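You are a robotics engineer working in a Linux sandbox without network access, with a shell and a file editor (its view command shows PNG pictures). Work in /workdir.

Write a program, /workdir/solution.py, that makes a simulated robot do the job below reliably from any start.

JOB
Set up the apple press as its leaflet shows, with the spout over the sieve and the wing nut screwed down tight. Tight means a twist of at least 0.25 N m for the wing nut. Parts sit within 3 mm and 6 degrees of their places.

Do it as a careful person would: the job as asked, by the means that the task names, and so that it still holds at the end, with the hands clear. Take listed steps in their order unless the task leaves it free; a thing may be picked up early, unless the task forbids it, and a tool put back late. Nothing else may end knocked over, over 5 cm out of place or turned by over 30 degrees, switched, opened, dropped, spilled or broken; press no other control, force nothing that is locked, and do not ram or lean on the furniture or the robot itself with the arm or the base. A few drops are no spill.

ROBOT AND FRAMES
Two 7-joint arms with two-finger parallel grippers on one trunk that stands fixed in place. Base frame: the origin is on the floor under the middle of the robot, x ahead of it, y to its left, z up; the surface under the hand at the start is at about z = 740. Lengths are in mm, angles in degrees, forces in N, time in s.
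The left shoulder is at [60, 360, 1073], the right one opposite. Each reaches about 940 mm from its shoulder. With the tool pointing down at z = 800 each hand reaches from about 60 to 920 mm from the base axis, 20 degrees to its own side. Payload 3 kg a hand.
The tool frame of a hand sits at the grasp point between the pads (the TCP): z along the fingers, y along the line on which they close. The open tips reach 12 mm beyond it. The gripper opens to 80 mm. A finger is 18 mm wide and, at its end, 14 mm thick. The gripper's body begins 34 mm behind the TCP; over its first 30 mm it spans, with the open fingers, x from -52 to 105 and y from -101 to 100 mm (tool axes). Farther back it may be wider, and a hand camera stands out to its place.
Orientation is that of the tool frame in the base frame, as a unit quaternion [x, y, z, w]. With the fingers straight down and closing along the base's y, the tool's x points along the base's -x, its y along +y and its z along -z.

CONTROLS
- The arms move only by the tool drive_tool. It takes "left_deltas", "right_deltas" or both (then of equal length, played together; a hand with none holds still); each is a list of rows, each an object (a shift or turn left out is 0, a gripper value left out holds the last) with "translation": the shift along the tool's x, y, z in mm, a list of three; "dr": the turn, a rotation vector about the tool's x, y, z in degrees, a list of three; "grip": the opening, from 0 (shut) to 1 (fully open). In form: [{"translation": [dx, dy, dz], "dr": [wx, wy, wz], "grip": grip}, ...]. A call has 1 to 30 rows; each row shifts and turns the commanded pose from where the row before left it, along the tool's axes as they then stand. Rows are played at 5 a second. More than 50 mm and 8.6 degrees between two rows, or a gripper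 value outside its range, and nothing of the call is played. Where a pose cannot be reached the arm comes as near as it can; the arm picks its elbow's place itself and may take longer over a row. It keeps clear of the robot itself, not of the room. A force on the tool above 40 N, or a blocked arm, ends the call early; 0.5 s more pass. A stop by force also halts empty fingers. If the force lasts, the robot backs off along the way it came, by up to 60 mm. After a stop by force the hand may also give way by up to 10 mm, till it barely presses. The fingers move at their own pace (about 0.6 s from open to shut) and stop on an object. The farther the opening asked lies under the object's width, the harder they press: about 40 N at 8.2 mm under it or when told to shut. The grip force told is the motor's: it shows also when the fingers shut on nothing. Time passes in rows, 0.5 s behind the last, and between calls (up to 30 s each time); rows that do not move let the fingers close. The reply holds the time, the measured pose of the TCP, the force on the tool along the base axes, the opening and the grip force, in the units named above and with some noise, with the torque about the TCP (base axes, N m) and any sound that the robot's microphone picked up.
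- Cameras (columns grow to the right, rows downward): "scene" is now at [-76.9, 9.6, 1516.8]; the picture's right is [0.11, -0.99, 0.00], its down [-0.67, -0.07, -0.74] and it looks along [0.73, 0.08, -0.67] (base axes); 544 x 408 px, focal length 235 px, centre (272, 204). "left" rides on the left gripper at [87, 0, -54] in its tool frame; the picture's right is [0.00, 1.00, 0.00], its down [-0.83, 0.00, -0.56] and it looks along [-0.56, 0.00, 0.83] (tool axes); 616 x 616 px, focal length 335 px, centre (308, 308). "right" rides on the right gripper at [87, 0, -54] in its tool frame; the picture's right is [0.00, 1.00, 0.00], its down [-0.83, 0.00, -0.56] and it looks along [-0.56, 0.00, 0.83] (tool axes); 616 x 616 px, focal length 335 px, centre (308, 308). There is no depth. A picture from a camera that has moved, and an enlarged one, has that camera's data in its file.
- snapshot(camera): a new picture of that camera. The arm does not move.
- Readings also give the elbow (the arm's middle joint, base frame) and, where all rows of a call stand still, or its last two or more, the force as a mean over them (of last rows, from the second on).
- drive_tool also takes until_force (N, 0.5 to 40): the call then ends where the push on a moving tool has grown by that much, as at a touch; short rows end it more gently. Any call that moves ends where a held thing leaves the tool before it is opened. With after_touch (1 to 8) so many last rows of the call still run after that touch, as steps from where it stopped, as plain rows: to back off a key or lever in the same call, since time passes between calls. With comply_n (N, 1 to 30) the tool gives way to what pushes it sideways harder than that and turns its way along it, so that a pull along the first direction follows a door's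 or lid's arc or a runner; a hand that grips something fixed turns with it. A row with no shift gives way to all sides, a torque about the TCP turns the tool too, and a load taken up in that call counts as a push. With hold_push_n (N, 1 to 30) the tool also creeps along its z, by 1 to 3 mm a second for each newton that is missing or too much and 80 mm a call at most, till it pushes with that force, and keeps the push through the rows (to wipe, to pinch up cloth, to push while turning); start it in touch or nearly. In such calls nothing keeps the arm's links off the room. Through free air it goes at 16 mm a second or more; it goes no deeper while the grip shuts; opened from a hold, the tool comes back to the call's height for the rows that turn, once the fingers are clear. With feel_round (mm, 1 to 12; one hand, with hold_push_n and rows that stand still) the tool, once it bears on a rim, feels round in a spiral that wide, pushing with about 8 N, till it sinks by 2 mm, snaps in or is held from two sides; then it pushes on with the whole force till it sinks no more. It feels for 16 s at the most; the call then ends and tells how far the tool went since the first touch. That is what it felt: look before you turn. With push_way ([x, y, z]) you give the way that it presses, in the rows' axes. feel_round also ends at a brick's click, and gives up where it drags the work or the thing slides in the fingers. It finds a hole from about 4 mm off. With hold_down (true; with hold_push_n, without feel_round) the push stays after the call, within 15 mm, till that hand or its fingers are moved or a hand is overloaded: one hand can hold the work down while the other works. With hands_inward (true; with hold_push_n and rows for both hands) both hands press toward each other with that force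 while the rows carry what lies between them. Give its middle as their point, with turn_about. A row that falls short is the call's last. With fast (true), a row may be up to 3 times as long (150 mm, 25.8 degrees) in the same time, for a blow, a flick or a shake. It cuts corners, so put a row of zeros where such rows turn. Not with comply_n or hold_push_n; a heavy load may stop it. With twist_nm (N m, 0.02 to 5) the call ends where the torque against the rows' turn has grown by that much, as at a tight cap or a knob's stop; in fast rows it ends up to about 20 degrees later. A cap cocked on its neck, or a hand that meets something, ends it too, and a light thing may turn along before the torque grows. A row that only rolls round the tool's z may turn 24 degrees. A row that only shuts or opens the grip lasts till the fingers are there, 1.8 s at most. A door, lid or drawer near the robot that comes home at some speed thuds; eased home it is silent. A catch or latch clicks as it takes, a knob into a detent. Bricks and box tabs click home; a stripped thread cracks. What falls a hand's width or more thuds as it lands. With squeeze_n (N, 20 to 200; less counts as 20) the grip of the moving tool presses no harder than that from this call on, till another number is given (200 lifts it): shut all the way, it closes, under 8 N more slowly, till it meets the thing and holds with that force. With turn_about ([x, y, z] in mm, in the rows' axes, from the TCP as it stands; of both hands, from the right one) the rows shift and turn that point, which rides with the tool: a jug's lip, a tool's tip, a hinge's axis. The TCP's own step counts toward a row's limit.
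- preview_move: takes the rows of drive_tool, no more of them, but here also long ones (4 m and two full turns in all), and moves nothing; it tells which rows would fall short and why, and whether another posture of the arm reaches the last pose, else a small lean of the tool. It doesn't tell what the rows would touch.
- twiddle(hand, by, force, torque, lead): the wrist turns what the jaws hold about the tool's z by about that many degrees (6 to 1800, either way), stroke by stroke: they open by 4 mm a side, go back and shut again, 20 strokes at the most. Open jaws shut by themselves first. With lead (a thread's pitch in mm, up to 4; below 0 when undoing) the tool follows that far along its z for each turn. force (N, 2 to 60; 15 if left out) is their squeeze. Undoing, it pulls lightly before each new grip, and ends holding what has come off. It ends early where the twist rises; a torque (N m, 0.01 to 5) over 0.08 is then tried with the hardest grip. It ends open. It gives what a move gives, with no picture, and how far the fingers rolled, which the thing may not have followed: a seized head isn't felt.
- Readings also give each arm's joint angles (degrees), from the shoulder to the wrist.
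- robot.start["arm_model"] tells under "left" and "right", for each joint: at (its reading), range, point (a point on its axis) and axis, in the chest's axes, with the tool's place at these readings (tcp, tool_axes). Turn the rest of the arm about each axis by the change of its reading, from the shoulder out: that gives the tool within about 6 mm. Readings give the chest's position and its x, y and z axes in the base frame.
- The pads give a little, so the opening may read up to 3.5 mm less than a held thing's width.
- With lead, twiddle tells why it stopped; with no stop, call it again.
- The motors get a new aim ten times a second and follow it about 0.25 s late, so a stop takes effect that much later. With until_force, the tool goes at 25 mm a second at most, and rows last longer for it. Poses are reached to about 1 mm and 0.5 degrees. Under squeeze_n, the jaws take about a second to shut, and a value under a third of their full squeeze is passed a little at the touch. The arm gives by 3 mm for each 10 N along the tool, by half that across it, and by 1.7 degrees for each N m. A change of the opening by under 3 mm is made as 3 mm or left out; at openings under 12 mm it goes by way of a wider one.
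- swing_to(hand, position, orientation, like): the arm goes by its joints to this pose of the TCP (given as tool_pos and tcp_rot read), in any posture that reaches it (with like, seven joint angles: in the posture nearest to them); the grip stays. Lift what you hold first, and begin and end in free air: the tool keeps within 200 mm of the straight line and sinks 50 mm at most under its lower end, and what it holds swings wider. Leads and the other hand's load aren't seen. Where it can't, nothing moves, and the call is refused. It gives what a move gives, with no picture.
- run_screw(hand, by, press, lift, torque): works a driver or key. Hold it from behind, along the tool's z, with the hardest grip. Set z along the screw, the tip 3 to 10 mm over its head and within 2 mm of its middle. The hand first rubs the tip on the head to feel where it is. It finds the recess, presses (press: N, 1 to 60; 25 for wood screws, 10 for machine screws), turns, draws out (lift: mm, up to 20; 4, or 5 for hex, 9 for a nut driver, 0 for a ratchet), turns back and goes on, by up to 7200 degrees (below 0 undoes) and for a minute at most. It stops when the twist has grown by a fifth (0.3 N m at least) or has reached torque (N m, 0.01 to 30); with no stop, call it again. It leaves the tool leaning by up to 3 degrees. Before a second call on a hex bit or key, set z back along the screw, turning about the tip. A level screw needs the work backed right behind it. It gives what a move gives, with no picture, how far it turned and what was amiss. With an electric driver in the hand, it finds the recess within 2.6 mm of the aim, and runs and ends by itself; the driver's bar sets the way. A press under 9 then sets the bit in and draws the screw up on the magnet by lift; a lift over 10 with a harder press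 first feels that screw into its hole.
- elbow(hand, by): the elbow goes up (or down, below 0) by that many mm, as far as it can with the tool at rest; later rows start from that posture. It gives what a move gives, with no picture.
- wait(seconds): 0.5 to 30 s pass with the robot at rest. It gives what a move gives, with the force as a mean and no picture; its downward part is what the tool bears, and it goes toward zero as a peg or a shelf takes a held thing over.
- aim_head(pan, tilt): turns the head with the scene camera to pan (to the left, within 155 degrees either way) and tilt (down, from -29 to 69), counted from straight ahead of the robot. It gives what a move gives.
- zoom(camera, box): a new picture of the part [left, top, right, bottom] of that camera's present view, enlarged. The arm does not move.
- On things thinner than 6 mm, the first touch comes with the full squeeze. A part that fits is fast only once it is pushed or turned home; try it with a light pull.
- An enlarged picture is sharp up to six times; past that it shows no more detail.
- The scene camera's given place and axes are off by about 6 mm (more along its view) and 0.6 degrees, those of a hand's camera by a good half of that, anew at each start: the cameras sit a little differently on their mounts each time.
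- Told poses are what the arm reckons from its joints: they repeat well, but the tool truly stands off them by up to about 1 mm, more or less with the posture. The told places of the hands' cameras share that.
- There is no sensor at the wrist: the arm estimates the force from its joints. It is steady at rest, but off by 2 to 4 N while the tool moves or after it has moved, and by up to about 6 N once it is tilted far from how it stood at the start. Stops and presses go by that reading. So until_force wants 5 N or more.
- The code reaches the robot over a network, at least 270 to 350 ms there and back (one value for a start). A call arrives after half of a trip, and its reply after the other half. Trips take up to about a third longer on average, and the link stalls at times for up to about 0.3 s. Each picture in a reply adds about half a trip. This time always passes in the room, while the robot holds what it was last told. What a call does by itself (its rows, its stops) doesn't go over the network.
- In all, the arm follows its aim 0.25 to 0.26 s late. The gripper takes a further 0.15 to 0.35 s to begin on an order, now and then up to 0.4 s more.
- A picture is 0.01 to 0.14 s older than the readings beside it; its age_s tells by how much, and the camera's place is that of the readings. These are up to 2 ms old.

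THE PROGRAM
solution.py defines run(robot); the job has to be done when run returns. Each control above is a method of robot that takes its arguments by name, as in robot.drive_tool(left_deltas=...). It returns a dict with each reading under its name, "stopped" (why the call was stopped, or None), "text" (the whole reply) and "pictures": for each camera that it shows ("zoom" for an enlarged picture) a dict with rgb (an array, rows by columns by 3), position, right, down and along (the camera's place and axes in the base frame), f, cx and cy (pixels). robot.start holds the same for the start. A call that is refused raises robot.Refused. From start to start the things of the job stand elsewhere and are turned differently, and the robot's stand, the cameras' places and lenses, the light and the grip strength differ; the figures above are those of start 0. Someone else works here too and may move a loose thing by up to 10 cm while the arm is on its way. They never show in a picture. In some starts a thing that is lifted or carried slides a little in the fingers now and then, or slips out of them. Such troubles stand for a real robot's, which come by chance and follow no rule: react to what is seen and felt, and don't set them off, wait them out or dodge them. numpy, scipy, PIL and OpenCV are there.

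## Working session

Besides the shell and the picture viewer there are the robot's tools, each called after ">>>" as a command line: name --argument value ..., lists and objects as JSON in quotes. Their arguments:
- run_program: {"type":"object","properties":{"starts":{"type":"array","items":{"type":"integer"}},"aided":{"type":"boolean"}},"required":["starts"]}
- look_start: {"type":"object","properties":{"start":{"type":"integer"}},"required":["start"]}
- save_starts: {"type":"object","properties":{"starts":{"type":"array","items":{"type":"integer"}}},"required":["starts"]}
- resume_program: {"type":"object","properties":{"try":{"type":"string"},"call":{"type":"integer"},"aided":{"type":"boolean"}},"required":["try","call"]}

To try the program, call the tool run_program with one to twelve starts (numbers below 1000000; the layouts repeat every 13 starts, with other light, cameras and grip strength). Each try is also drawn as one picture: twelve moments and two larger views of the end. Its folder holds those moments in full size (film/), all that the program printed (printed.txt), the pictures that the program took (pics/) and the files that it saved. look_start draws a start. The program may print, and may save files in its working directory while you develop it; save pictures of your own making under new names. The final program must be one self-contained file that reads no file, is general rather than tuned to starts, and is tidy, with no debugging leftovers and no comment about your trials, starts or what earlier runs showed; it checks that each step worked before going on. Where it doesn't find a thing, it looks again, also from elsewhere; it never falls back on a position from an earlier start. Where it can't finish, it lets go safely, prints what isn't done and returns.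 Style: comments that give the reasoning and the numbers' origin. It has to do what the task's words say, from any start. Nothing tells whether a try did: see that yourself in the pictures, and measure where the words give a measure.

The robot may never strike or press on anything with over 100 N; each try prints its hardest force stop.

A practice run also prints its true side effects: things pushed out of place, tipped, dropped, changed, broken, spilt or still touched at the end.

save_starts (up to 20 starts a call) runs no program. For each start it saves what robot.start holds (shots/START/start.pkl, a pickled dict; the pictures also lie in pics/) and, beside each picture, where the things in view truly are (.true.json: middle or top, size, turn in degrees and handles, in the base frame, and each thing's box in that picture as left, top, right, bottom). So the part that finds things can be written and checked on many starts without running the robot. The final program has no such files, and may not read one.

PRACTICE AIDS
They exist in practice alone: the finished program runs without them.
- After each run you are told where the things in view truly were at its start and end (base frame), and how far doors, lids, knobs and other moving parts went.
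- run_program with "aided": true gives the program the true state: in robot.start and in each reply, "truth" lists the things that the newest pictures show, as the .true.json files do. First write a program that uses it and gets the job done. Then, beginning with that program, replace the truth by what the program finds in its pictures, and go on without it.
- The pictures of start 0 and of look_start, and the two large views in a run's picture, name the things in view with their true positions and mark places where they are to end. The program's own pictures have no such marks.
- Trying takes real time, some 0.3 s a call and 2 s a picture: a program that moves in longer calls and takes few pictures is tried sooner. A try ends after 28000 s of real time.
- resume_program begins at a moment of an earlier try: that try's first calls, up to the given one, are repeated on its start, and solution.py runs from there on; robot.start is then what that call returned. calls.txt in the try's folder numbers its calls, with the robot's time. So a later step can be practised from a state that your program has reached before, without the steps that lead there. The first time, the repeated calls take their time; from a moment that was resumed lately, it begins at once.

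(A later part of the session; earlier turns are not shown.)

>>> run_program --starts '[70,71,72,73,74,75,76,77,78,79,80,81]' --aided true

```text
start 70: the program ran to its end; ended at 1236 s after 503 calls; force stops 0; side effects: none; picture: runs/057_start70/film.png
truly, at the start (base frame, mm): press stand middle [648.0, 49.0, 873.0], turned -105.0 degrees; juice beaker middle [560.0, 249.0, 765.0], turned -120.0 degrees; juice sieve middle [596.0, 529.0, 753.0], turned -169.0 degrees; drip pan middle [752.0, 266.0, 751.0], turned -90.0 degrees; slatted cage middle [879.0, -17.0, 780.0], turned 169.0 degrees; apple pulp bag middle [575.0, 361.0, 776.0], turned -117.0 degrees; half-moon board middle [903.0, -246.0, 756.0], turned -54.0 degrees; apple pulp bag middle [738.0, 452.0, 776.0], turned -29.0 degrees; half-moon board middle [751.0, -228.0, 756.0], turned 83.0 degrees; pressing block middle [652.0, -145.0, 750.0], turned -23.0 degrees; pressing block middle [624.0, -292.0, 750.0], turned 16.0 degrees; pressing block middle [543.0, -160.0, 750.0], turned 20.0 degrees; pressing block middle [833.0, -386.0, 750.0], turned -114.0 degrees; pressure plate middle [611.0, -405.0, 750.0], turned -39.0 degrees; wing nut middle [880.0, 436.0, 755.0], turned 64.0 degrees
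truly, at the end (base frame, mm): press stand middle [648.0, 49.0, 873.0], turned -105.0 degrees; juice beaker middle [578.0, 69.0, 783.0], turned -121.0 degrees; juice sieve middle [578.0, 69.0, 803.0], turned 161.0 degrees; drip pan middle [667.0, 45.0, 831.0], turned -106.0 degrees; slatted cage middle [678.0, 41.0, 863.0], turned 111.0 degrees; apple pulp bag middle [650.0, 49.0, 859.0], turned 75.0 degrees; half-moon board middle [704.0, 35.0, 911.0], turned -105.0 degrees; apple pulp bag middle [704.0, 36.0, 859.0], turned -105.0 degrees; half-moon board middle [650.0, 47.0, 911.0], turned 74.0 degrees; pressing block middle [700.0, 34.0, 957.0], turned -106.0 degrees; pressing block middle [684.0, 64.0, 937.0], turned 164.0 degrees; pressing block middle [671.0, 20.0, 937.0], turned 165.0 degrees; pressing block middle [654.0, 46.0, 957.0], turned -105.0 degrees; pressure plate middle [677.0, 40.0, 977.0], turned -9.0 degrees; wing nut middle [677.0, 41.0, 1007.0], turned -90.0 degrees
Looking again: the fingers met something on their way to a block.
The press is set up and the nut is tight.

start 71: the program ran to its end; ended at 1085 s after 437 calls; force stops 0; side effects: none; picture: runs/057_start71/film.png
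truly, at the start (base frame, mm): press stand middle [595.0, 104.0, 873.0], turned -88.0 degrees; juice beaker middle [516.0, 264.0, 765.0], turned -101.0 degrees; juice sieve middle [827.0, 326.0, 753.0], turned 124.0 degrees; drip pan middle [666.0, 341.0, 751.0], turned -99.0 degrees; slatted cage middle [740.0, -86.0, 780.0], turned -166.0 degrees; apple pulp bag middle [717.0, 511.0, 776.0], turned 134.0 degrees; half-moon board middle [637.0, -245.0, 756.0], turned -95.0 degrees; apple pulp bag middle [958.0, 343.0, 776.0], turned 2.0 degrees; half-moon board middle [696.0, -429.0, 756.0], turned -147.0 degrees; pressing block middle [790.0, 81.0, 750.0], turned -24.0 degrees; pressing block middle [533.0, -253.0, 750.0], turned -166.0 degrees; pressing block middle [620.0, -111.0, 750.0], turned -69.0 degrees; pressing block middle [759.0, -255.0, 750.0], turned 169.0 degrees; pressure plate middle [513.0, -346.0, 750.0], turned 137.0 degrees; wing nut middle [526.0, 383.0, 755.0], turned -83.0 degrees
truly, at the end (base frame, mm): press stand middle [595.0, 104.0, 873.0], turned -88.0 degrees; juice beaker middle [522.0, 102.0, 783.0], turned -130.0 degrees; juice sieve middle [522.0, 103.0, 803.0], turned 111.0 degrees; drip pan middle [613.0, 105.0, 831.0], turned -89.0 degrees; slatted cage middle [625.0, 105.0, 863.0], turned -108.0 degrees; apple pulp bag middle [597.0, 105.0, 859.0], turned 91.0 degrees; half-moon board middle [598.0, 104.0, 911.0], turned 91.0 degrees; apple pulp bag middle [652.0, 105.0, 859.0], turned -88.0 degrees; half-moon board middle [654.0, 105.0, 911.0], turned -88.0 degrees; pressing block middle [603.0, 105.0, 957.0], turned -90.0 degrees; pressing block middle [626.0, 128.0, 937.0], turned 1.0 degrees; pressing block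 middle [648.0, 105.0, 957.0], turned -90.0 degrees; pressure plate middle [626.0, 105.0, 977.0], turned -103.0 degrees; wing nut middle [625.0, 105.0, 1007.0], turned -83.0 degrees
The press is set up and the nut is tight.

start 72: the program ran to its end; ended at 1794 s after 741 calls; force stops 0; side effects: none; picture: runs/057_start72/film.png
truly, at the start (base frame, mm): press stand middle [606.0, 54.0, 873.0], turned -91.0 degrees; juice beaker middle [515.0, 220.0, 765.0], turned -60.0 degrees; juice sieve middle [542.0, 338.0, 753.0], turned 28.0 degrees; drip pan middle [696.0, 268.0, 751.0], turned 164.0 degrees; slatted cage middle [757.0, -142.0, 780.0], turned -26.0 degrees; apple pulp bag middle [600.0, 532.0, 776.0], turned 110.0 degrees; half-moon board middle [596.0, -216.0, 756.0], turned 82.0 degrees; apple pulp bag middle [805.0, 498.0, 776.0], turned 78.0 degrees; half-moon board middle [735.0, -295.0, 756.0], turned -1.0 degrees; pressing block middle [823.0, 34.0, 750.0], turned 6.0 degrees; pressing block middle [507.0, -129.0, 750.0], turned 1.0 degrees; pressing block middle [510.0, -231.0, 750.0], turned 69.0 degrees; pressing block middle [612.0, -451.0, 750.0], turned 123.0 degrees; pressure plate middle [488.0, -348.0, 750.0], turned 0.0 degrees; wing nut middle [460.0, 396.0, 755.0], turned 96.0 degrees
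truly, at the end (base frame, mm): press stand middle [606.0, 54.0, 873.0], turned -91.0 degrees; juice beaker middle [534.0, 56.0, 783.0], turned -89.0 degrees; juice sieve middle [533.0, 57.0, 803.0], turned -85.0 degrees; drip pan middle [624.0, 53.0, 831.0], turned -91.0 degrees; slatted cage middle [636.0, 53.0, 863.0], turned 161.0 degrees; apple pulp bag middle [663.0, 53.0, 859.0], turned -90.0 degrees; half-moon board middle [609.0, 53.0, 911.0], turned 89.0 degrees; apple pulp bag middle [607.0, 54.0, 859.0], turned 88.0 degrees; half-moon board middle [663.0, 52.0, 911.0], turned -91.0 degrees; pressing block middle [613.0, 54.0, 957.0], turned 89.0 degrees; pressing block middle [659.0, 53.0, 957.0], turned 88.0 degrees; pressing block middle [636.0, 75.0, 937.0], turned 179.0 degrees; pressing block middle [636.0, 30.0, 937.0], turned -1.0 degrees; pressure plate middle [636.0, 53.0, 977.0], turned 104.0 degrees; wing nut middle [636.0, 53.0, 1007.0], turned 89.0 degrees
Looking again: the fingers did not close on a beaker as they should.
Looking again: a sieve slipped out of the fingers.
Looking again: a cage would not go in.
Looking again: a block slipped out of the fingers.
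The press is set up and the nut is tight.

start 73: the program ran to its end; ended at 1240 s after 481 calls; force stops 0; side effects: none; picture: runs/057_start73/film.png
truly, at the start (base frame, mm): press stand middle [619.0, 42.0, 873.0], turned -91.0 degrees; juice beaker middle [621.0, 210.0, 765.0], turned -100.0 degrees; juice sieve middle [530.0, 240.0, 753.0], turned 0.0 degrees; drip pan middle [837.0, 258.0, 751.0], turned 78.0 degrees; slatted cage middle [850.0, -63.0, 780.0], turned -73.0 degrees; apple pulp bag middle [674.0, 330.0, 776.0], turned -108.0 degrees; half-moon board middle [687.0, -252.0, 756.0], turned -94.0 degrees; apple pulp bag middle [871.0, 443.0, 776.0], turned 109.0 degrees; half-moon board middle [877.0, -290.0, 756.0], turned 126.0 degrees; pressing block middle [571.0, -106.0, 750.0], turned -90.0 degrees; pressing block middle [593.0, -480.0, 750.0], turned 63.0 degrees; pressing block middle [590.0, -366.0, 750.0], turned 81.0 degrees; pressing block middle [547.0, -223.0, 750.0], turned 78.0 degrees; pressure plate middle [733.0, -458.0, 750.0], turned -62.0 degrees; wing nut middle [581.0, 504.0, 755.0], turned -2.0 degrees
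truly, at the end (base frame, mm): press stand middle [619.0, 42.0, 873.0], turned -91.0 degrees; juice beaker middle [546.0, 44.0, 783.0], turned -86.0 degrees; juice sieve middle [545.0, 43.0, 803.0], turned -31.0 degrees; drip pan middle [637.0, 42.0, 831.0], turned -91.0 degrees; slatted cage middle [649.0, 41.0, 863.0], turned -145.0 degrees; apple pulp bag middle [621.0, 43.0, 859.0], turned 91.0 degrees; half-moon board middle [621.0, 42.0, 911.0], turned 89.0 degrees; apple pulp bag middle [678.0, 42.0, 859.0], turned -91.0 degrees; half-moon board middle [676.0, 41.0, 911.0], turned -91.0 degrees; pressing block middle [649.0, 19.0, 937.0], turned 178.0 degrees; pressing block middle [673.0, 39.0, 957.0], turned 87.0 degrees; pressing block middle [626.0, 42.0, 957.0], turned 88.0 degrees; pressing block middle [650.0, 63.0, 937.0], turned 178.0 degrees; pressure plate middle [649.0, 40.0, 977.0], turned -33.0 degrees; wing nut middle [649.0, 41.0, 1007.0], turned -82.0 degrees
Looking again: a wing nut does not seem to be in its place.
The press is set up and the nut is tight.

start 74: the program ran to its end; ended at 1366 s after 533 calls; force stops 0; side effects: none; picture: runs/057_start74/film.png
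truly, at the start (base frame, mm): press stand middle [594.0, 63.0, 873.0], turned -96.0 degrees; juice beaker middle [555.0, 371.0, 765.0], turned -180.0 degrees; juice sieve middle [481.0, 217.0, 753.0], turned 142.0 degrees; drip pan middle [694.0, 269.0, 751.0], turned -91.0 degrees; slatted cage middle [755.0, -123.0, 780.0], turned 84.0 degrees; apple pulp bag middle [637.0, 501.0, 776.0], turned 148.0 degrees; half-moon board middle [639.0, -340.0, 756.0], turned -87.0 degrees; apple pulp bag middle [769.0, 432.0, 776.0], turned 112.0 degrees; half-moon board middle [842.0, -260.0, 756.0], turned 34.0 degrees; pressing block middle [613.0, -239.0, 750.0], turned 153.0 degrees; pressing block middle [720.0, -459.0, 750.0], turned -155.0 degrees; pressing block middle [635.0, -110.0, 750.0], turned -84.0 degrees; pressing block middle [527.0, -148.0, 750.0], turned 156.0 degrees; pressure plate middle [554.0, -343.0, 750.0], turned -93.0 degrees; wing nut middle [530.0, 495.0, 755.0], turned -84.0 degrees; press leaflet middle [1008.0, 71.0, 873.0], turned -93.0 degrees
truly, at the end (base frame, mm): press stand middle [594.0, 63.0, 873.0], turned -96.0 degrees; juice beaker middle [522.0, 71.0, 783.0], turned 174.0 degrees; juice sieve middle [523.0, 71.0, 803.0], turned 91.0 degrees; drip pan middle [613.0, 62.0, 831.0], turned -96.0 degrees; slatted cage middle [624.0, 59.0, 863.0], turned 99.0 degrees; apple pulp bag middle [598.0, 63.0, 859.0], turned 84.0 degrees; half-moon board middle [651.0, 56.0, 911.0], turned -96.0 degrees; apple pulp bag middle [653.0, 57.0, 859.0], turned -96.0 degrees; half-moon board middle [598.0, 62.0, 911.0], turned 84.0 degrees; pressing block middle [628.0, 82.0, 937.0], turned -6.0 degrees; pressing block middle [648.0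, 57.0, 957.0], turned -97.0 degrees; pressing block middle [604.0, 62.0, 957.0], turned -96.0 degrees; pressing block middle [623.0, 37.0, 937.0], turned -6.0 degrees; pressure plate middle [625.0, 59.0, 977.0], turned -54.0 degrees; wing nut middle [624.0, 60.0, 1007.0], turned -96.0 degrees
Looking again: a pulp bag slipped out of the fingers.
The press is set up and the nut is tight.

start 75: the program ran to its end; ended at 2226 s after 873 calls; force stops 0; side effects: none; picture: runs/057_start75/film.png
truly, at the start (base frame, mm): press stand middle [577.0, 53.0, 873.0], turned -86.0 degrees; juice beaker middle [505.0, 498.0, 765.0], turned 88.0 degrees; juice sieve middle [542.0, 291.0, 753.0], turned -93.0 degrees; drip pan middle [785.0, 258.0, 751.0], turned -94.0 degrees; slatted cage middle [791.0, -158.0, 780.0], turned 42.0 degrees; apple pulp bag middle [619.0, 197.0, 776.0], turned -177.0 degrees; half-moon board middle [671.0, -472.0, 756.0], turned -176.0 degrees; apple pulp bag middle [754.0, 433.0, 776.0], turned 110.0 degrees; half-moon board middle [775.0, -357.0, 756.0], turned 101.0 degrees; pressing block middle [493.0, -146.0, 750.0], turned -85.0 degrees; pressing block middle [454.0, -254.0, 750.0], turned -81.0 degrees; pressing block middle [587.0, -174.0, 750.0], turned 134.0 degrees; pressing block middle [609.0, -285.0, 750.0], turned 115.0 degrees; pressure plate middle [511.0, -379.0, 750.0], turned 161.0 degrees; wing nut middle [583.0, 457.0, 755.0], turned 90.0 degrees
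truly, at the end (base frame, mm): press stand middle [577.0, 53.0, 873.0], turned -86.0 degrees; juice beaker middle [504.0, 48.0, 783.0], turned -43.0 degrees; juice sieve middle [504.0, 48.0, 803.0], turned -74.0 degrees; drip pan middle [595.0, 55.0, 831.0], turned -86.0 degrees; slatted cage middle [607.0, 56.0, 863.0], turned 40.0 degrees; apple pulp bag middle [635.0, 58.0, 859.0], turned -86.0 degrees; half-moon board middle [579.0, 54.0, 911.0], turned 95.0 degrees; apple pulp bag middle [580.0, 54.0, 859.0], turned 94.0 degrees; half-moon board middle [635.0, 57.0, 911.0], turned -85.0 degrees; pressing block middle [606.0, 79.0, 937.0], turned 4.0 degrees; pressing block middle [631.0, 57.0, 957.0], turned -85.0 degrees; pressing block middle [608.0, 34.0, 937.0], turned 5.0 degrees; pressing block middle [585.0, 53.0, 957.0], turned 95.0 degrees; pressure plate middle [607.0, 55.0, 977.0], turned -167.0 degrees; wing nut middle [607.0, 55.0, 1007.0], turned 122.0 degrees
Looking again: a half-moon board slipped out of the fingers.
Looking again: a half-moon board slipped out of the fingers.
Looking again: a block slipped out of the fingers.
Looking again: a pressure plate slipped out of the fingers.
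Looking again: a wing nut slipped out of the fingers.
The press is set up and the nut is tight.

start 76: the program ran to its end; ended at 1024 s after 407 calls; force stops 0; side effects: none; picture: runs/057_start76/film.png
truly, at the start (base frame, mm): press stand middle [666.0, 89.0, 873.0], turned -90.0 degrees; juice beaker middle [525.0, 244.0, 765.0], turned 20.0 degrees; juice sieve middle [523.0, 375.0, 753.0], turned 129.0 degrees; drip pan middle [698.0, 300.0, 751.0], turned -82.0 degrees; slatted cage middle [706.0, -125.0, 780.0], turned -15.0 degrees; apple pulp bag middle [644.0, 474.0, 776.0], turned -91.0 degrees; half-moon board middle [647.0, -288.0, 756.0], turned -83.0 degrees; apple pulp bag middle [861.0, 468.0, 776.0], turned 163.0 degrees; half-moon board middle [730.0, -343.0, 756.0], turned 86.0 degrees; pressing block middle [513.0, -66.0, 750.0], turned -106.0 degrees; pressing block middle [503.0, -192.0, 750.0], turned -168.0 degrees; pressing block middle [460.0, -282.0, 750.0], turned 85.0 degrees; pressing block middle [578.0, -383.0, 750.0], turned -10.0 degrees; pressure plate middle [545.0, -278.0, 750.0], turned -151.0 degrees; wing nut middle [505.0, 486.0, 755.0], turned -101.0 degrees
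truly, at the end (base frame, mm): press stand middle [666.0, 89.0, 873.0], turned -90.0 degrees; juice beaker middle [593.0, 89.0, 783.0], turned -10.0 degrees; juice sieve middle [594.0, 89.0, 803.0], turned 9.0 degrees; drip pan middle [684.0, 89.0, 831.0], turned -90.0 degrees; slatted cage middle [695.0, 89.0, 863.0], turned -36.0 degrees; apple pulp bag middle [669.0, 90.0, 859.0], turned 90.0 degrees; half-moon board middle [669.0, 89.0, 911.0], turned 90.0 degrees; apple pulp bag middle [722.0, 89.0, 859.0], turned -90.0 degrees; half-moon board middle [724.0, 89.0, 911.0], turned -90.0 degrees; pressing block middle [718.0, 89.0, 957.0], turned -90.0 degrees; pressing block middle [696.0, 67.0, 937.0], turned 0.0 degrees; pressing block middle [672.0, 89.0, 957.0], turned 90.0 degrees; pressing block middle [697.0, 112.0, 937.0], turned 180.0 degrees; pressure plate middle [695.0, 90.0, 977.0], turned -135.0 degrees; wing nut middle [696.0, 89.0, 1007.0], turned -83.0 degrees
The press is set up and the nut is tight.

start 77: the program ran to its end; ended at 1138 s after 472 calls; force stops 0; side effects: none; picture: runs/057_start77/film.png
truly, at the start (base frame, mm): press stand middle [641.0, -29.0, 873.0], turned 95.0 degrees; juice beaker middle [517.0, 218.0, 765.0], turned 31.0 degrees; juice sieve middle [756.0, 348.0, 753.0], turned -83.0 degrees; drip pan middle [798.0, 210.0, 751.0], turned 91.0 degrees; slatted cage middle [756.0, -214.0, 780.0], turned -4.0 degrees; apple pulp bag middle [632.0, 215.0, 776.0], turned 75.0 degrees; half-moon board middle [663.0, -442.0, 756.0], turned -162.0 degrees; apple pulp bag middle [817.0, 465.0, 776.0], turned -146.0 degrees; half-moon board middle [868.0, -362.0, 756.0], turned 79.0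 degrees; pressing block middle [639.0, -235.0, 750.0], turned 99.0 degrees; pressing block middle [468.0, -21.0, 750.0], turned 103.0 degrees; pressing block middle [517.0, -187.0, 750.0], turned 111.0 degrees; pressing block middle [580.0, -288.0, 750.0], turned -80.0 degrees; pressure plate middle [461.0, -477.0, 750.0], turned -121.0 degrees; wing nut middle [619.0, 411.0, 755.0], turned -160.0 degrees
truly, at the end (base frame, mm): press stand middle [641.0, -29.0, 873.0], turned 94.0 degrees; juice beaker middle [714.0, -23.0, 783.0], turned 108.0 degrees; juice sieve middle [714.0, -23.0, 803.0], turned 130.0 degrees; drip pan middle [623.0, -30.0, 831.0], turned 94.0 degrees; slatted cage middle [610.0, -32.0, 863.0], turned -13.0 degrees; apple pulp bag middle [584.0, -34.0, 859.0], turned 94.0 degrees; half-moon board middle [639.0, -29.0, 911.0], turned -85.0 degrees; apple pulp bag middle [638.0, -29.0, 859.0], turned -85.0 degrees; half-moon board middle [584.0, -34.0, 911.0], turned 94.0 degrees; pressing block middle [610.0, -9.0, 937.0], turned 4.0 degrees; pressing block middle [634.0, -30.0, 957.0], turned 95.0 degrees; pressing block middle [587.0, -33.0, 957.0], turned -85.0 degrees; pressing block middle [612.0, -54.0, 937.0], turned -176.0 degrees; pressure plate middle [611.0, -33.0, 977.0], turned -41.0 degrees; wing nut middle [611.0, -32.0, 1007.0], turned -107.0 degrees
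Looking again: the fingers met something on their way to a cage.
The press is set up and the nut is tight.

start 78: the program ran to its end; ended at 1366 s after 521 calls; force stops 0; side effects: none; picture: runs/057_start78/film.png
truly, at the start (base frame, mm): press stand middle [657.0, 27.0, 873.0], turned -89.0 degrees; juice beaker middle [592.0, 168.0, 765.0], turned -175.0 degrees; juice sieve middle [576.0, 280.0, 753.0], turned -87.0 degrees; drip pan middle [747.0, 256.0, 751.0], turned 79.0 degrees; slatted cage middle [761.0, -158.0, 780.0], turned -16.0 degrees; apple pulp bag middle [638.0, 513.0, 776.0], turned -144.0 degrees; half-moon board middle [703.0, -326.0, 756.0], turned -89.0 degrees; apple pulp bag middle [833.0, 457.0, 776.0], turned -78.0 degrees; half-moon board middle [902.0, -286.0, 756.0], turned 115.0 degrees; pressing block middle [506.0, -28.0, 750.0], turned 89.0 degrees; pressing block middle [853.0, -28.0, 750.0], turned -32.0 degrees; pressing block middle [581.0, -236.0, 750.0], turned -11.0 degrees; pressing block middle [921.0, -165.0, 750.0], turned 107.0 degrees; pressure plate middle [615.0, -357.0, 750.0], turned 101.0 degrees; wing nut middle [520.0, 455.0, 755.0], turned 87.0 degrees
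truly, at the end (base frame, mm): press stand middle [657.0, 27.0, 873.0], turned -89.0 degrees; juice beaker middle [584.0, 25.0, 783.0], turned 156.0 degrees; juice sieve middle [584.0, 25.0, 803.0], turned -71.0 degrees; drip pan middle [676.0, 27.0, 831.0], turned -89.0 degrees; slatted cage middle [688.0, 28.0, 863.0], turned -179.0 degrees; apple pulp bag middle [660.0, 26.0, 859.0], turned 91.0 degrees; half-moon board middle [659.0, 27.0, 911.0], turned 91.0 degrees; apple pulp bag middle [714.0, 29.0, 859.0], turned -89.0 degrees; half-moon board middle [715.0, 28.0, 911.0], turned -89.0 degrees; pressing block middle [689.0, 3.0, 937.0], turned 2.0 degrees; pressing block middle [711.0, 27.0, 957.0], turned 91.0 degrees; pressing block middle [687.0, 50.0, 937.0], turned -179.0 degrees; pressing block middle [665.0, 26.0, 957.0], turned 92.0 degrees; pressure plate middle [687.0, 27.0, 977.0], turned 132.0 degrees; wing nut middle [687.0, 27.0, 1007.0], turned 123.0 degrees
Looking again: a block is not plainly seen in the fingers.
The press is set up and the nut is tight.

start 79: the program ran to its end; ended at 1126 s after 466 calls; force stops 0; side effects: none; picture: runs/057_start79/film.png
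truly, at the start (base frame, mm): press stand middle [580.0, 90.0, 873.0], turned -96.0 degrees; juice beaker middle [794.0, 202.0, 765.0], turned -84.0 degrees; juice sieve middle [496.0, 487.0, 753.0], turned 29.0 degrees; drip pan middle [645.0, 324.0, 751.0], turned -91.0 degrees; slatted cage middle [839.0, -210.0, 780.0], turned -39.0 degrees; apple pulp bag middle [623.0, 565.0, 776.0], turned -42.0 degrees; half-moon board middle [593.0, -390.0, 756.0], turned -63.0 degrees; apple pulp bag middle [803.0, 570.0, 776.0], turned -120.0 degrees; half-moon board middle [797.0, 91.0, 756.0], turned -14.0 degrees; pressing block middle [494.0, -323.0, 750.0], turned -95.0 degrees; pressing block middle [534.0, -109.0, 750.0], turned -27.0 degrees; pressing block middle [604.0, -188.0, 750.0], turned 92.0 degrees; pressing block middle [689.0, -96.0, 750.0], turned 50.0 degrees; pressure plate middle [485.0, -204.0, 750.0], turned 6.0 degrees; wing nut middle [475.0, 273.0, 755.0], turned -128.0 degrees; press leaflet middle [1000.0, 121.0, 873.0], turned -88.0 degrees
truly, at the end (base frame, mm): press stand middle [580.0, 90.0, 873.0], turned -96.0 degrees; juice beaker middle [508.0, 99.0, 783.0], turned -75.0 degrees; juice sieve middle [508.0, 99.0, 803.0], turned -112.0 degrees; drip pan middle [599.0, 88.0, 831.0], turned -96.0 degrees; slatted cage middle [611.0, 87.0, 863.0], turned -42.0 degrees; apple pulp bag middle [584.0, 90.0, 859.0], turned 84.0 degrees; half-moon board middle [584.0, 90.0, 911.0], turned 84.0 degrees; apple pulp bag middle [637.0, 85.0, 859.0], turned -96.0 degrees; half-moon board middle [638.0, 84.0, 911.0], turned -96.0 degrees; pressing block middle [588.0, 90.0, 957.0], turned -97.0 degrees; pressing block middle [614.0,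 108.0, 937.0], turned 173.0 degrees; pressing block middle [608.0, 64.0, 937.0], turned 173.0 degrees; pressing block middle [634.0, 82.0, 957.0], turned 83.0 degrees; pressure plate middle [611.0, 87.0, 977.0], turned 43.0 degrees; wing nut middle [610.0, 87.0, 1007.0], turned 173.0 degrees
Looking again: the left hand has no free way.
The press is set up and the nut is tight.

start 80: the program ran to its end; ended at 1184 s after 469 calls; force stops 0; side effects: none; picture: runs/057_start80/film.png
truly, at the start (base frame, mm): press stand middle [594.0, 8.0, 873.0], turned -92.0 degrees; juice beaker middle [496.0, 167.0, 765.0], turned -99.0 degrees; juice sieve middle [535.0, 293.0, 753.0], turned -80.0 degrees; drip pan middle [678.0, 230.0, 751.0], turned -91.0 degrees; slatted cage middle [747.0, -192.0, 780.0], turned -64.0 degrees; apple pulp bag middle [674.0, 384.0, 776.0], turned -72.0 degrees; half-moon board middle [747.0, -500.0, 756.0], turned 62.0 degrees; apple pulp bag middle [823.0, 362.0, 776.0], turned -76.0 degrees; half-moon board middle [681.0, -343.0, 756.0], turned -164.0 degrees; pressing block middle [552.0, -148.0, 750.0], turned 180.0 degrees; pressing block middle [510.0, -394.0, 750.0], turned -27.0 degrees; pressing block middle [522.0, -237.0, 750.0], turned 51.0 degrees; pressing block middle [553.0, -316.0, 750.0], turned 6.0 degrees; pressure plate middle [556.0, -522.0, 750.0], turned 84.0 degrees; wing nut middle [513.0, 447.0, 755.0], turned 115.0 degrees
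truly, at the end (base frame, mm): press stand middle [594.0, 8.0, 873.0], turned -92.0 degrees; juice beaker middle [522.0, 10.0, 783.0], turned -131.0 degrees; juice sieve middle [522.0, 11.0, 803.0], turned 175.0 degrees; drip pan middle [613.0, 7.0, 831.0], turned -91.0 degrees; slatted cage middle [624.0, 8.0, 863.0], turned -55.0 degrees; apple pulp bag middle [597.0, 8.0, 859.0], turned 88.0 degrees; half-moon board middle [652.0, 6.0, 911.0], turned -92.0 degrees; apple pulp bag middle [651.0, 8.0, 859.0], turned -91.0 degrees; half-moon board middle [597.0, 8.0, 911.0], turned 89.0 degrees; pressing block middle [601.0, 8.0, 957.0], turned -92.0 degrees; pressing block middle [623.0, -15.0, 937.0], turned 178.0 degrees; pressing block middle [647.0, 7.0, 957.0], turned 88.0 degrees; pressing block middle [625.0, 30.0, 937.0], turned 178.0 degrees; pressure plate middle [623.0, 7.0, 977.0], turned 127.0 degrees; wing nut middle [624.0, 8.0, 1007.0], turned 67.0 degrees
Looking again: the fingers did not close on a half-moon board as they should.
The press is set up and the nut is tight.

start 81: the program ran to its end; ended at 1129 s after 457 calls; force stops 0; side effects: none; picture: runs/057_start81/film.png
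truly, at the start (base frame, mm): press stand middle [625.0, 120.0, 873.0], turned 90.0 degrees; juice beaker middle [536.0, 307.0, 765.0], turned 79.0 degrees; juice sieve middle [540.0, 445.0, 753.0], turned -80.0 degrees; drip pan middle [698.0, 354.0, 751.0], turned -97.0 degrees; slatted cage middle [783.0, -52.0, 780.0], turned -93.0 degrees; apple pulp bag middle [736.0, 544.0, 776.0], turned -94.0 degrees; half-moon board middle [659.0, -282.0, 756.0], turned 3.0 degrees; apple pulp bag middle [923.0, 422.0, 776.0], turned -98.0 degrees; half-moon board middle [836.0, 156.0, 756.0], turned 29.0 degrees; pressing block middle [685.0, -194.0, 750.0], turned 54.0 degrees; pressing block middle [674.0, -85.0, 750.0], turned -113.0 degrees; pressing block middle [853.0, -183.0, 750.0], turned -44.0 degrees; pressing block middle [758.0, -363.0, 750.0], turned 8.0 degrees; pressure plate middle [577.0, -182.0, 750.0], turned -132.0 degrees; wing nut middle [645.0, 561.0, 755.0], turned 150.0 degrees
truly, at the end (base frame, mm): press stand middle [625.0, 120.0, 873.0], turned 90.0 degrees; juice beaker middle [698.0, 121.0, 783.0], turned 109.0 degrees; juice sieve middle [698.0, 121.0, 803.0], turned -64.0 degrees; drip pan middle [606.0, 120.0, 831.0], turned 90.0 degrees; slatted cage middle [596.0, 121.0, 863.0], turned -36.0 degrees; apple pulp bag middle [624.0, 121.0, 859.0], turned -89.0 degrees; half-moon board middle [623.0, 120.0, 911.0], turned -89.0 degrees; apple pulp bag middle [568.0, 120.0, 859.0], turned 91.0 degrees; half-moon board middle [567.0, 120.0, 911.0], turned 91.0 degrees; pressing block middle [595.0, 95.0, 937.0], turned -179.0 degrees; pressing block middle [618.0, 121.0, 957.0], turned -90.0 degrees; pressing block middle [595.0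, 144.0, 937.0], turned 1.0 degrees; pressing block middle [572.0, 121.0, 957.0], turned 91.0 degrees; pressure plate middle [595.0, 119.0, 977.0], turned -104.0 degrees; wing nut middle [595.0, 120.0, 1007.0], turned 108.0 degrees
Looking again: a pulp bag slipped out of the fingers.
The press is set up and the nut is tight.
```

```bash
cd /workdir; ls runs/057_start71 runs/057_start71/film | grep -v state_; cat runs/057_start71/printed.txt; grep "verdict block" runs/057_start71/log.txt; df -h . | tail -1; du -sh runs
```

```text
runs/057_start71:
calls.txt
film
film.png
fits
log.txt
pics
printed.txt
solution.py

runs/057_start71/film:
00_0s.png
01_50s.png
02_77s.png
03_130s.png
04_171s.png
05_253s.png
06_323s.png
07_462s.png
08_571s.png
09_797s.png
10_941s.png
11_1085s.png
The press is set up and the nut is tight.
   verdict block True [ 1.  -0.1  0.4] 0.2 0.6
   verdict block True [0.9 0.7 0.7] -0.3 0.4
   verdict block True [0.1 0.3 0.5] 0.2 0.1
   verdict block True [ 0.4 -0.   0.2] -0.2 0.4
/dev/vda        252G  9.5G   72G  12% /
7.9G	runs
```

View /workdir/runs/057_start71/film.png

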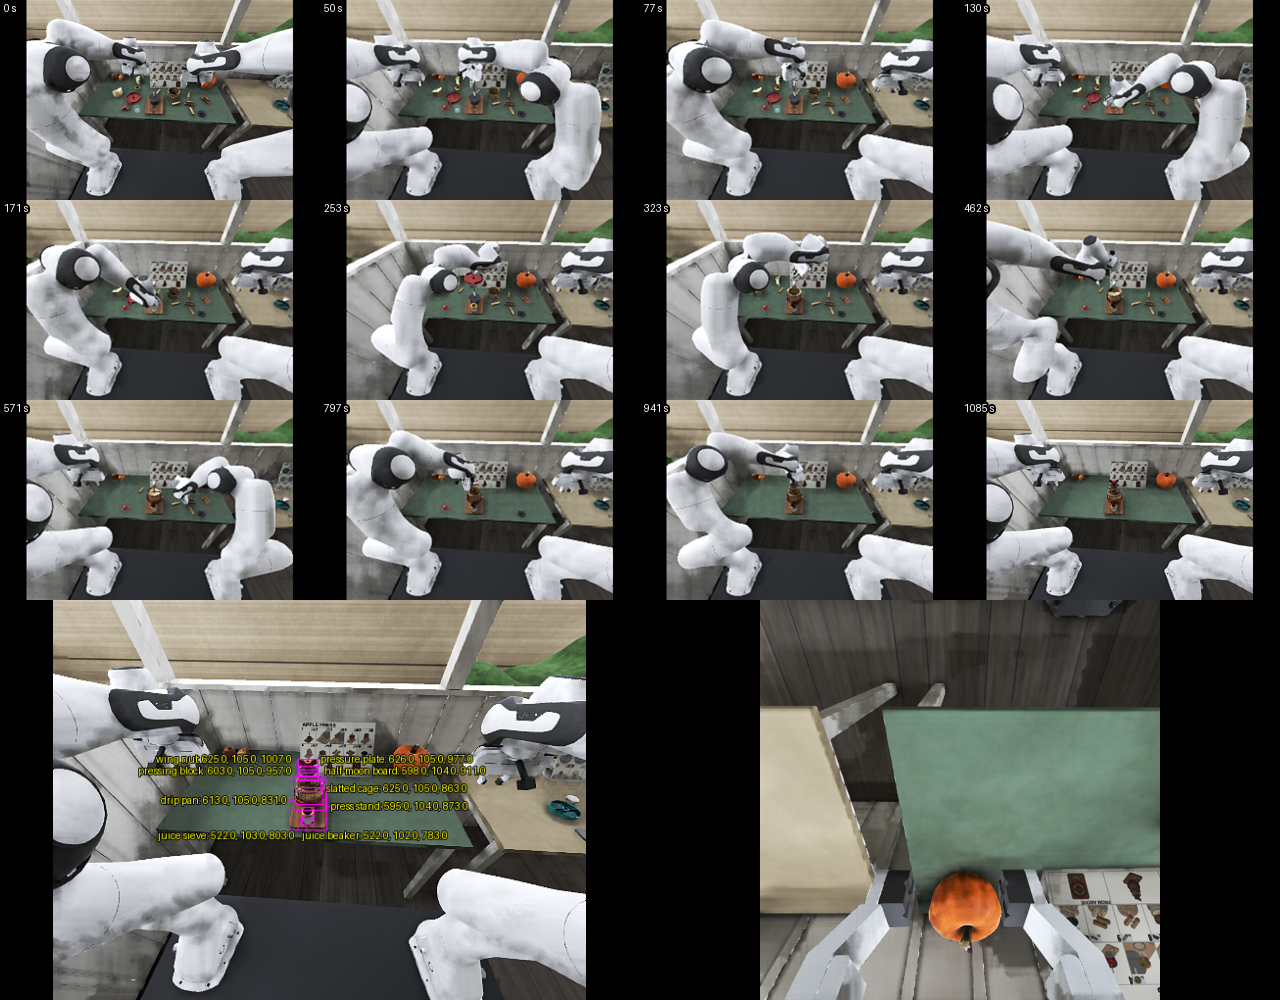

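```bash
cd /workdir && for s in 70 77 80 79; do echo "#### $s"; grep -v "err \[" runs/057_start$s/log.txt | grep -B9 -A1 "TROUBLE" | cut -c1-215; grep "^!! confirm\|^!! not there" runs/057_start$s/log.txt | cut -c1-200; done
```

```text
#### 70
     fit block share=0.92 d=[ 1.26 -0.73  0.01  0.    0.    0.17] at=[670.73  19.72 927.32] yaw=-15.0 tilt=0.0
     fit block share=0.92 d=[ 0.17 -0.06  0.64 -0.12 -0.6  -0.04] at=[670.9   19.66 927.95] yaw=-15.1 tilt=0.6
   verdict block True [-0.4  0.7  0.7] 0.1 0.6
STATE 255
== take block right g28 cost=0.5 from [ 651.73 -145.24  740.01] yaw -23 to [699.2   35.1  947.31] yaw -105 cpu=41
 256 t=655 drive r n=13  p=[681.7, -157.1, 847.0] F=[1.2, 0.7, -0.6] M=[-0.2, 0.07, -0.05] o=29.4 g=0.1 q7=-129.4 q=[-14.7, 48.1, 37.9]  
 257 snapshot right 
     fit block share=0.90 d=[-0.81  0.25  0.01  0.    0.   -0.27] at=[ 650.93 -144.99  740.02] yaw=-23.2 tilt=0.0
 258 t=660 drive r n=3 {'until_force': 7.0} p=[680.6, -157.6, 773.9] F=[-0.1, -0.6, 0.8] M=[-0.05, 0.04, -0.06] o=29.4 g=0.1 q7=-129.1 q=[-12.3, 55.1, 34.4] STOP stopped in row 3 (right hand): the force on the tool 
TROUBLE take the fingers met something on their way to a block
STATE 258
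!! confirm block (array([ 690.93, -204.26,  750.04]), 0, array([-0., -0.,  1.])) truth ([691.0, -205.0, 750.0], 0)
!! confirm wing nut (array([656.8 , 348.28, 755.08]), 16, array([ 0.28, -0.96, -0.01])) truth ([657.0, 348.0, 755.0], 90)
#### 77
   verdict drip pan True [-0.2  0.5  0.1] 0.1 0.7
STATE 109
== take cage right g2 cost=1.6 from [ 756.03 -213.78  739.99] yaw -148 to [610.74 -31.75 823.38] yaw 23 cpu=22
 110 t=260 drive l n=16  p=[429.3, 489.8, 1110.8] F=[0.6, -0.4, 0.7] M=[-0.11, 0.05, -0.08] o=15.2 g=0.0 q7=-30.2 q=[-44.9, -31.8, 22.4]  
 111 t=262 swing l n=0 {'hand': 'left', 'position': [429.3, 489.8, 1110.8], 'orientation': [0.001, 1.0, 0.001, -0.002], 'like': [-21.333940401666585, -29.205025065099925, 1.8045364390021918, 141.73028356586207, 0.74
 112 t=266 drive r n=14  p=[707.3, -247.7, 907.9] F=[-0.4, 0.5, 0.3] M=[0.09, -0.15, -0.11] o=22.4 g=0.0 q7=49.6 q=[-9.8, 44.2, 13.6]  
 113 snapshot right 
     fit cage share=0.90 d=[-0.18 -0.03  0.   -0.    0.    0.01] at=[ 755.84 -213.81  739.99] yaw=-148.1 tilt=0.0
 114 t=271 drive r n=3 {'until_force': 7.0} p=[709.9, -248.6, 835.1] F=[0.1, 1.2, 0.4] M=[0.2, -0.05, 0.16] o=22.4 g=0.3 q7=47.0 q=[-9.0, 51.2, 12.8] STOP stopped in row 3 (right hand): the force on the tool changed
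TROUBLE take the fingers met something on their way to a cage
STATE 114
!! confirm cage (array([ 754.65, -284.01,  780.1 ]), 0, array([ 0., -0.,  1.])) truth ([755.0, -284.0, 780.0], 0)
#### 80
 179 t=466 swing l n=0 {'hand': 'left', 'position': [429.8, 489.4, 1112.2], 'orientation': [0.001, 1.0, 0.001, -0.003], 'like': [-21.310114212441352, -29.128652334690287, 1.850375209467439, 141.44117445447424, 0.733
 180 t=470 drive r n=14  p=[757.0, -477.1, 861.1] F=[1.7, 0.4, 0.4] M=[0.03, -0.03, -0.02] o=25.7 g=0.0 q7=-52.4 q=[-7.7, 48.9, 5.1]  
 181 snapshot right 
     fit board share=0.95 d=[-0.18  0.24  0.    0.    0.   -0.13] at=[ 771.28 -512.83  739.99] yaw=62.1 tilt=0.0
 182 t=475 drive r n=3 {'until_force': 7.0} p=[757.2, -477.2, 775.1] F=[0.4, -0.8, 2.2] M=[0.26, -0.13, 0.11] o=25.7 g=0.0 q7=-50.6 q=[-7.4, 57.6, 4.1]  
 183 t=476 drive r n=1 {'until_force': 7.0} p=[757.5, -476.0, 771.2] F=[0.6, -1.5, 1.1] M=[0.12, -0.2, -0.05] o=25.7 g=0.1 q7=-49.8 q=[-7.0, 58.2, 3.8]  
 184 t=477 drive r n=1  p=[757.5, -476.1, 771.0] F=[0.7, -1.5, 1.0] M=[0.09, -0.17, -0.05] o=0.0 g=21.2 q7=-49.8 q=[-7.0, 58.2, 3.8]  
 185 t=479 drive r n=2  p=[757.5, -476.1, 771.0] F=[0.7, -1.5, 1.0] M=[0.13, -0.18, -0.06] o=26.0 g=0.1 q7=-49.8 q=[-7.0, 58.2, 3.8]  
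 186 t=484 drive r n=3 {'until_force': 7.0} p=[757.3, -476.7, 860.7] F=[1.1, -2.7, -1.2] M=[0.25, -0.04, 0.04] o=26.0 g=0.1 q7=-52.5 q=[-7.3, 48.9, 4.5]  
TROUBLE take the fingers did not close on a half-moon board as they should
STATE 186
!! confirm half-moon board (array([ 791.52, -534.6 ,  756.07]), 0, array([-0.,  0.,  1.])) truth ([791.0, -534.0, 756.0], 0)
#### 79
     fit board share=0.93 d=[-0.85  0.49  0.01  0.   -0.    0.11] at=[790.92  65.05 739.93] yaw=-13.6 tilt=0.0
 196 t=498 drive l n=3 {'until_force': 7.0} p=[797.9, 94.9, 776.0] F=[-1.0, 2.3, 0.4] M=[0.03, 0.14, 0.04] o=77.8 g=0.1 q7=75.2 q=[4.3, 72.9, 17.0]  
 197 t=499 drive l n=1 {'until_force': 7.0} p=[798.6, 95.1, 771.2] F=[-0.4, 2.3, -2.0] M=[-0.12, 0.21, 0.05] o=77.8 g=0.0 q7=75.2 q=[4.5, 73.9, 16.9]  
 198 t=501 drive l n=1  p=[798.6, 95.3, 770.7] F=[-0.5, 2.6, -2.3] M=[-0.18, 0.17, 0.05] o=67.5 g=36.8 q7=75.2 q=[4.5, 73.9, 16.9]  
 199 snapshot left 
     fit board share=0.72 d=[ 0.48 -0.06  0.24 -0.12  0.42 -0.02] at=[791.02  64.64 740.16] yaw=-13.7 tilt=0.4
     fit board share=0.90 d=[-1.41 -0.02  0.89 -0.02 -0.75  0.06] at=[790.97  64.6  739.4 ] yaw=-13.7 tilt=0.8
 200 t=503 drive l n=1 {'until_force': 14.0} p=[798.2, 95.5, 800.4] F=[-0.2, 1.3, -2.7] M=[0.05, 0.31, -0.02] o=67.5 g=37.0 q7=75.9 q=[3.9, 69.5, 17.0]  
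== put [611.02  87.49 895.37] -96.1
TROUBLE put the left hand has no free way
STATE 200
!! confirm half-moon board (array([648.63, 479.77, 756.07]), 0, array([-0.,  0.,  1.])) truth ([648.0, 480.0, 756.0], 0)
```

```bash
cd /workdir && for s in 73 78; do echo "#### $s"; grep -v "err \[" runs/057_start$s/log.txt | grep -B12 -A1 "TROUBLE" | cut -c1-215; grep "^!! confirm\|^!! not there" runs/057_start$s/log.txt | cut -c1-200; done; echo "### 72";  grep "^==\|^!!\|TROUB\|verdict" runs/057_start72/log.txt | cut -c1-200 | head -60
```

```text
#### 73
 333 t=872 drive l n=3 {'until_force': 7.0} p=[680.2, 37.6, 1038.9] F=[1.1, 0.9, -1.3] M=[-0.31, 0.44, -0.09] o=26.8 g=33.8 q7=-47.0 q=[-5.1, 51.9, 23.8]  
 334 snapshot left 
     fit nut share=0.91 d=[-0.12 -0.1   0.35  0.01 -0.33 -0.07] at=[ 649.15   41.86 1012.08] yaw=163.9 tilt=0.3
 335 t=874 drive l n=2  p=[680.3, 37.4, 1040.2] F=[-0.2, 0.6, -1.7] M=[-0.33, 0.5, -0.13] o=26.8 g=34.2 q7=-46.7 q=[-5.0, 51.6, 23.7]  
 336 t=876 drive l n=1 {'until_force': 7.0} p=[680.9, 36.1, 1024.5] F=[0.5, 0.3, 2.1] M=[-0.09, 0.31, -0.12] o=27.0 g=34.4 q7=-48.1 q=[-4.8, 53.2, 23.7] STOP stopped in row 1 (left hand): the force on the tool chang
 337 t=878 drive l n=2  p=[680.8, 37.2, 1024.4] F=[1.1, -0.3, 1.7] M=[-0.13, 0.38, -0.16] o=36.9 g=0.0 q7=-48.2 q=[-4.9, 53.2, 23.7]  
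 338 t=881 drive l n=3 {'until_force': 7.0} p=[706.6, 79.3, 1028.2] F=[-1.1, -1.6, 0.4] M=[-0.25, 0.47, -0.16] o=36.9 g=0.1 q7=-45.3 q=[-6.8, 57.9, 22.9]  
 339 snapshot left 
     fit nut share=0.94 d=[ 0.19 -2.52  0.02  0.35  0.06  0.89] at=[649.16  39.34 997.04] yaw=164.6 tilt=0.4
     fit nut share=0.94 d=[ 0.28  1.58  0.02  0.    0.   -0.56] at=[649.25  39.25 997.04] yaw=164.3 tilt=0.0
     fit nut share=0.94 d=[-0.1   0.05  0.01  0.27  0.08  0.3 ] at=[649.15  39.3  997.05] yaw=164.6 tilt=0.3
!! verdict wing nut False [ 0.3 -2.6  0. ] 165.9 0.4
TROUBLE advance a wing nut does not seem to be in its place
STATE 339
!! confirm wing nut (array([ 648.93,   41.36, 1016.46]), 90, array([ 0., -0.,  1.])) truth ([649.0, 41.0, 1017.0], 0)
#### 78
 314 t=858 drive r n=1 {'until_force': 7.0} p=[809.9, -135.7, 757.3] F=[-1.0, -1.1, -1.2] M=[0.08, -0.09, 0.0] o=29.5 g=0.0 q7=-90.0 q=[0.0, 75.4, 27.9]  
 315 t=860 drive r n=1  p=[809.6, -135.6, 756.9] F=[-0.9, -1.0, -1.5] M=[0.1, -0.04, -0.02] o=19.1 g=41.2 q7=-90.0 q=[0.0, 75.4, 27.9]  
 316 snapshot right 
     fit block share=0.67 d=[-0.07 -0.15 -0.1   0.02 -0.07  0.37] at=[ 800.63 -104.11  739.99] yaw=-74.5 tilt=0.1
     fit block share=0.87 d=[ 0.02 -0.12 -0.53  0.05  0.49  0.27] at=[ 800.65 -104.3   740.39] yaw=-74.4 tilt=0.6
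 317 t=863 drive r n=1 {'until_force': 14.0} p=[810.1, -135.8, 787.1] F=[-0.8, -3.2, -0.5] M=[0.34, -0.04, -0.06] o=19.1 g=41.0 q7=-89.3 q=[-0.9, 71.5, 28.3]  
== put [664.11  26.43 947.18] -88.7
 318 t=870 drive r n=30  p=[665.0, -6.0, 1051.1] F=[0.3, -2.9, -1.1] M=[0.24, -0.04, 0.03] o=19.1 g=40.6 q7=-57.7 q=[-7.3, 30.9, 42.9]  
 319 t=871 drive r n=1  p=[665.1, -6.4, 1051.2] F=[0.4, -3.0, -1.2] M=[0.25, -0.03, 0.03] o=19.1 g=40.6 q7=-57.8 q=[-7.3, 30.9, 42.9]  
 320 snapshot right 
     fit block share=0.36 d=[ 0.01 -0.    0.01  0.    0.04 -0.  ] at=[ 664.08   26.43 1034.88] yaw=-88.7 tilt=0.2
     fit block share=0.69 d=[ 0.17 -0.04 -0.02 -0.    0.17 -0.  ] at=[ 664.09   25.11 1023.43] yaw=-88.6 tilt=15.0
TROUBLE put a block is not plainly seen in the fingers
STATE 320
!! confirm block (array([ 715.7 , -244.38,  749.91]), 0, array([-0.,  0.,  1.])) truth ([716.0, -244.0, 750.0], 0)
### 72
!! clutter 9239 0
== take beaker right g3 cost=0.1 from [515.23 219.95 739.98] yaw -75 to [532.49  55.08 757.98] yaw -136 cpu=13
TROUBLE take the fingers did not close on a beaker as they should
== recover
== search beaker
!! find_at beaker (array([475.18, 248.94, 765.03]), 0)
!! confirm beaker (array([475.12, 248.93, 765.05]), 0, array([ 0., -0.,  1.])) truth ([475.0, 249.0, 765.0], 0)
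!! verdict beaker False [-62.1 192.4 -18. ] 0.4 0.0
== inspect
!! clutter 9188 0
== take beaker right g2 cost=0.1 from [475.12 248.93 740.05] yaw -101 to [532.49  55.08 757.98] yaw -136 cpu=21
== put [532.49  55.08 757.98] -136.2
   verdict beaker True [ 0.1 -0.3  0.2] -0.0 0.0
== take sieve left g3 cost=0.1 from [542.7  337.81 740.02] yaw 165 to [533.39  55.38 789.77] yaw 44 cpu=23
== put [533.39  55.38 789.77] 43.9
TROUBLE put a sieve slipped out of the fingers
== recover
== search sieve
!! find_at sieve (array([533.94,  56.02, 803.71]), 2)
!! confirm sieve (array([533.8 ,  56.27, 803.89]), 0, array([0.  , 0.01, 1.  ])) truth ([533.0, 57.0, 803.0], 0)
   verdict sieve True [0.4 0.9 0.6] -0.5 0.4
== inspect
   verdict sieve True [0.5 1.1 0.8] -0.4 0.8
!! clutter 9281 0
== drag block left g103 cost=4.7 from [822.14  33.81 740.02] yaw 6 to [778.72 177.39 740.02] yaw 6 cpu=39
== take drip pan left g18 cost=2.2 from [692.69 256.94 740.  ] yaw 74 to [636.17  53.36 820.07] yaw 179 cpu=44
== put [636.17  53.36 820.07] 178.9
   verdict drip pan True [ 0.6 -0.2  0.1] -0.1 0.5
== take cage right g2 cost=1.6 from [ 756.9  -142.31  740.04] yaw -134 to [635.27  52.98 823.28] yaw 71 cpu=47
== put [635.27  52.98 823.28] 70.8
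TROUBLE put a cage would not go in
== recover
== lay_down
== search cage
!! find_at cage (array([ 749.61, -156.87,  780.11]), 0)
!! confirm cage (array([ 749.76, -156.83,  780.04]), 0, array([-0., -0.,  1.])) truth ([750.0, -157.0, 780.0], 0)
!! verdict cage False [ 118.8 -207.4  -83.2] 6.8 0.0
== inspect
   verdict sieve True [0.5 1.2 1. ] -0.4 0.5
   verdict drip pan True [ 0.2  0.9 -0.5] -0.3 0.4
!! clutter 9237 0
== take cage right g0 cost=1.7 from [ 749.76 -156.83  740.04] yaw -12 to [635.27  52.98 823.28] yaw -163 cpu=61
== put [635.27  52.98 823.28] -163.2
   verdict cage True [ 0.3 -0.6  0.8] -0.0 0.2
== take pulp bag left g20 cost=0.8 from [831.26 492.3  740.  ] yaw 78 to [636.17  53.36 848.37] yaw 89 cpu=64
== put [636.17  53.36 823.37] 88.9
   verdict pulp bag True [0.4 1.7 0.9] -1.3 0.4
== true_up
!! trued {'cage60': '[ 0.2 -1.  -0.2] 0.0 0.35', 'pulp bag70': '[0.1 1.3 0.1] -1.3 0.42'} checks 0
== take pulp bag left g42 cost=1.0 from [625.52 541.05 740.  ] yaw 110 to [636.17  53.36 848.37] yaw -91 cpu=68
== put [636.17  53.36 823.37] -91.1
   verdict pulp bag True [ 0.  -0.5  0. ] 1.4 0.5
== true_up
!! trued {'cage60': '[ 0.1 -0.9 -0.3] 0.0 0.34', 'pulp bag70': '[ 0.2  1.5 -0.2] -1.3 0.51', 'pulp bag54': '[ 0.4 -0.5 -0.2] 1.4 0.23'} checks 0
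== take half-moon board right g39 cost=1.1 from [ 622.9  -220.12  740.04] yaw 82 to [635.27  52.98 895.18] yaw 89 cpu=73
== put [635.27  52.98 895.18] 88.8
   verdict half-moon board True [-0.  -0.6 -0.1] -0.2 0.6
== take half-moon board right g29 cost=1.6 from [ 734.16 -322.37  740.06] yaw -1 to [635.27  52.98 895.18] yaw -91 cpu=75
== put [635.27  52.98 895.18] -91.2
   verdict half-moon board True [ 0.8  0.1 -0.2] 0.3 0.3
```

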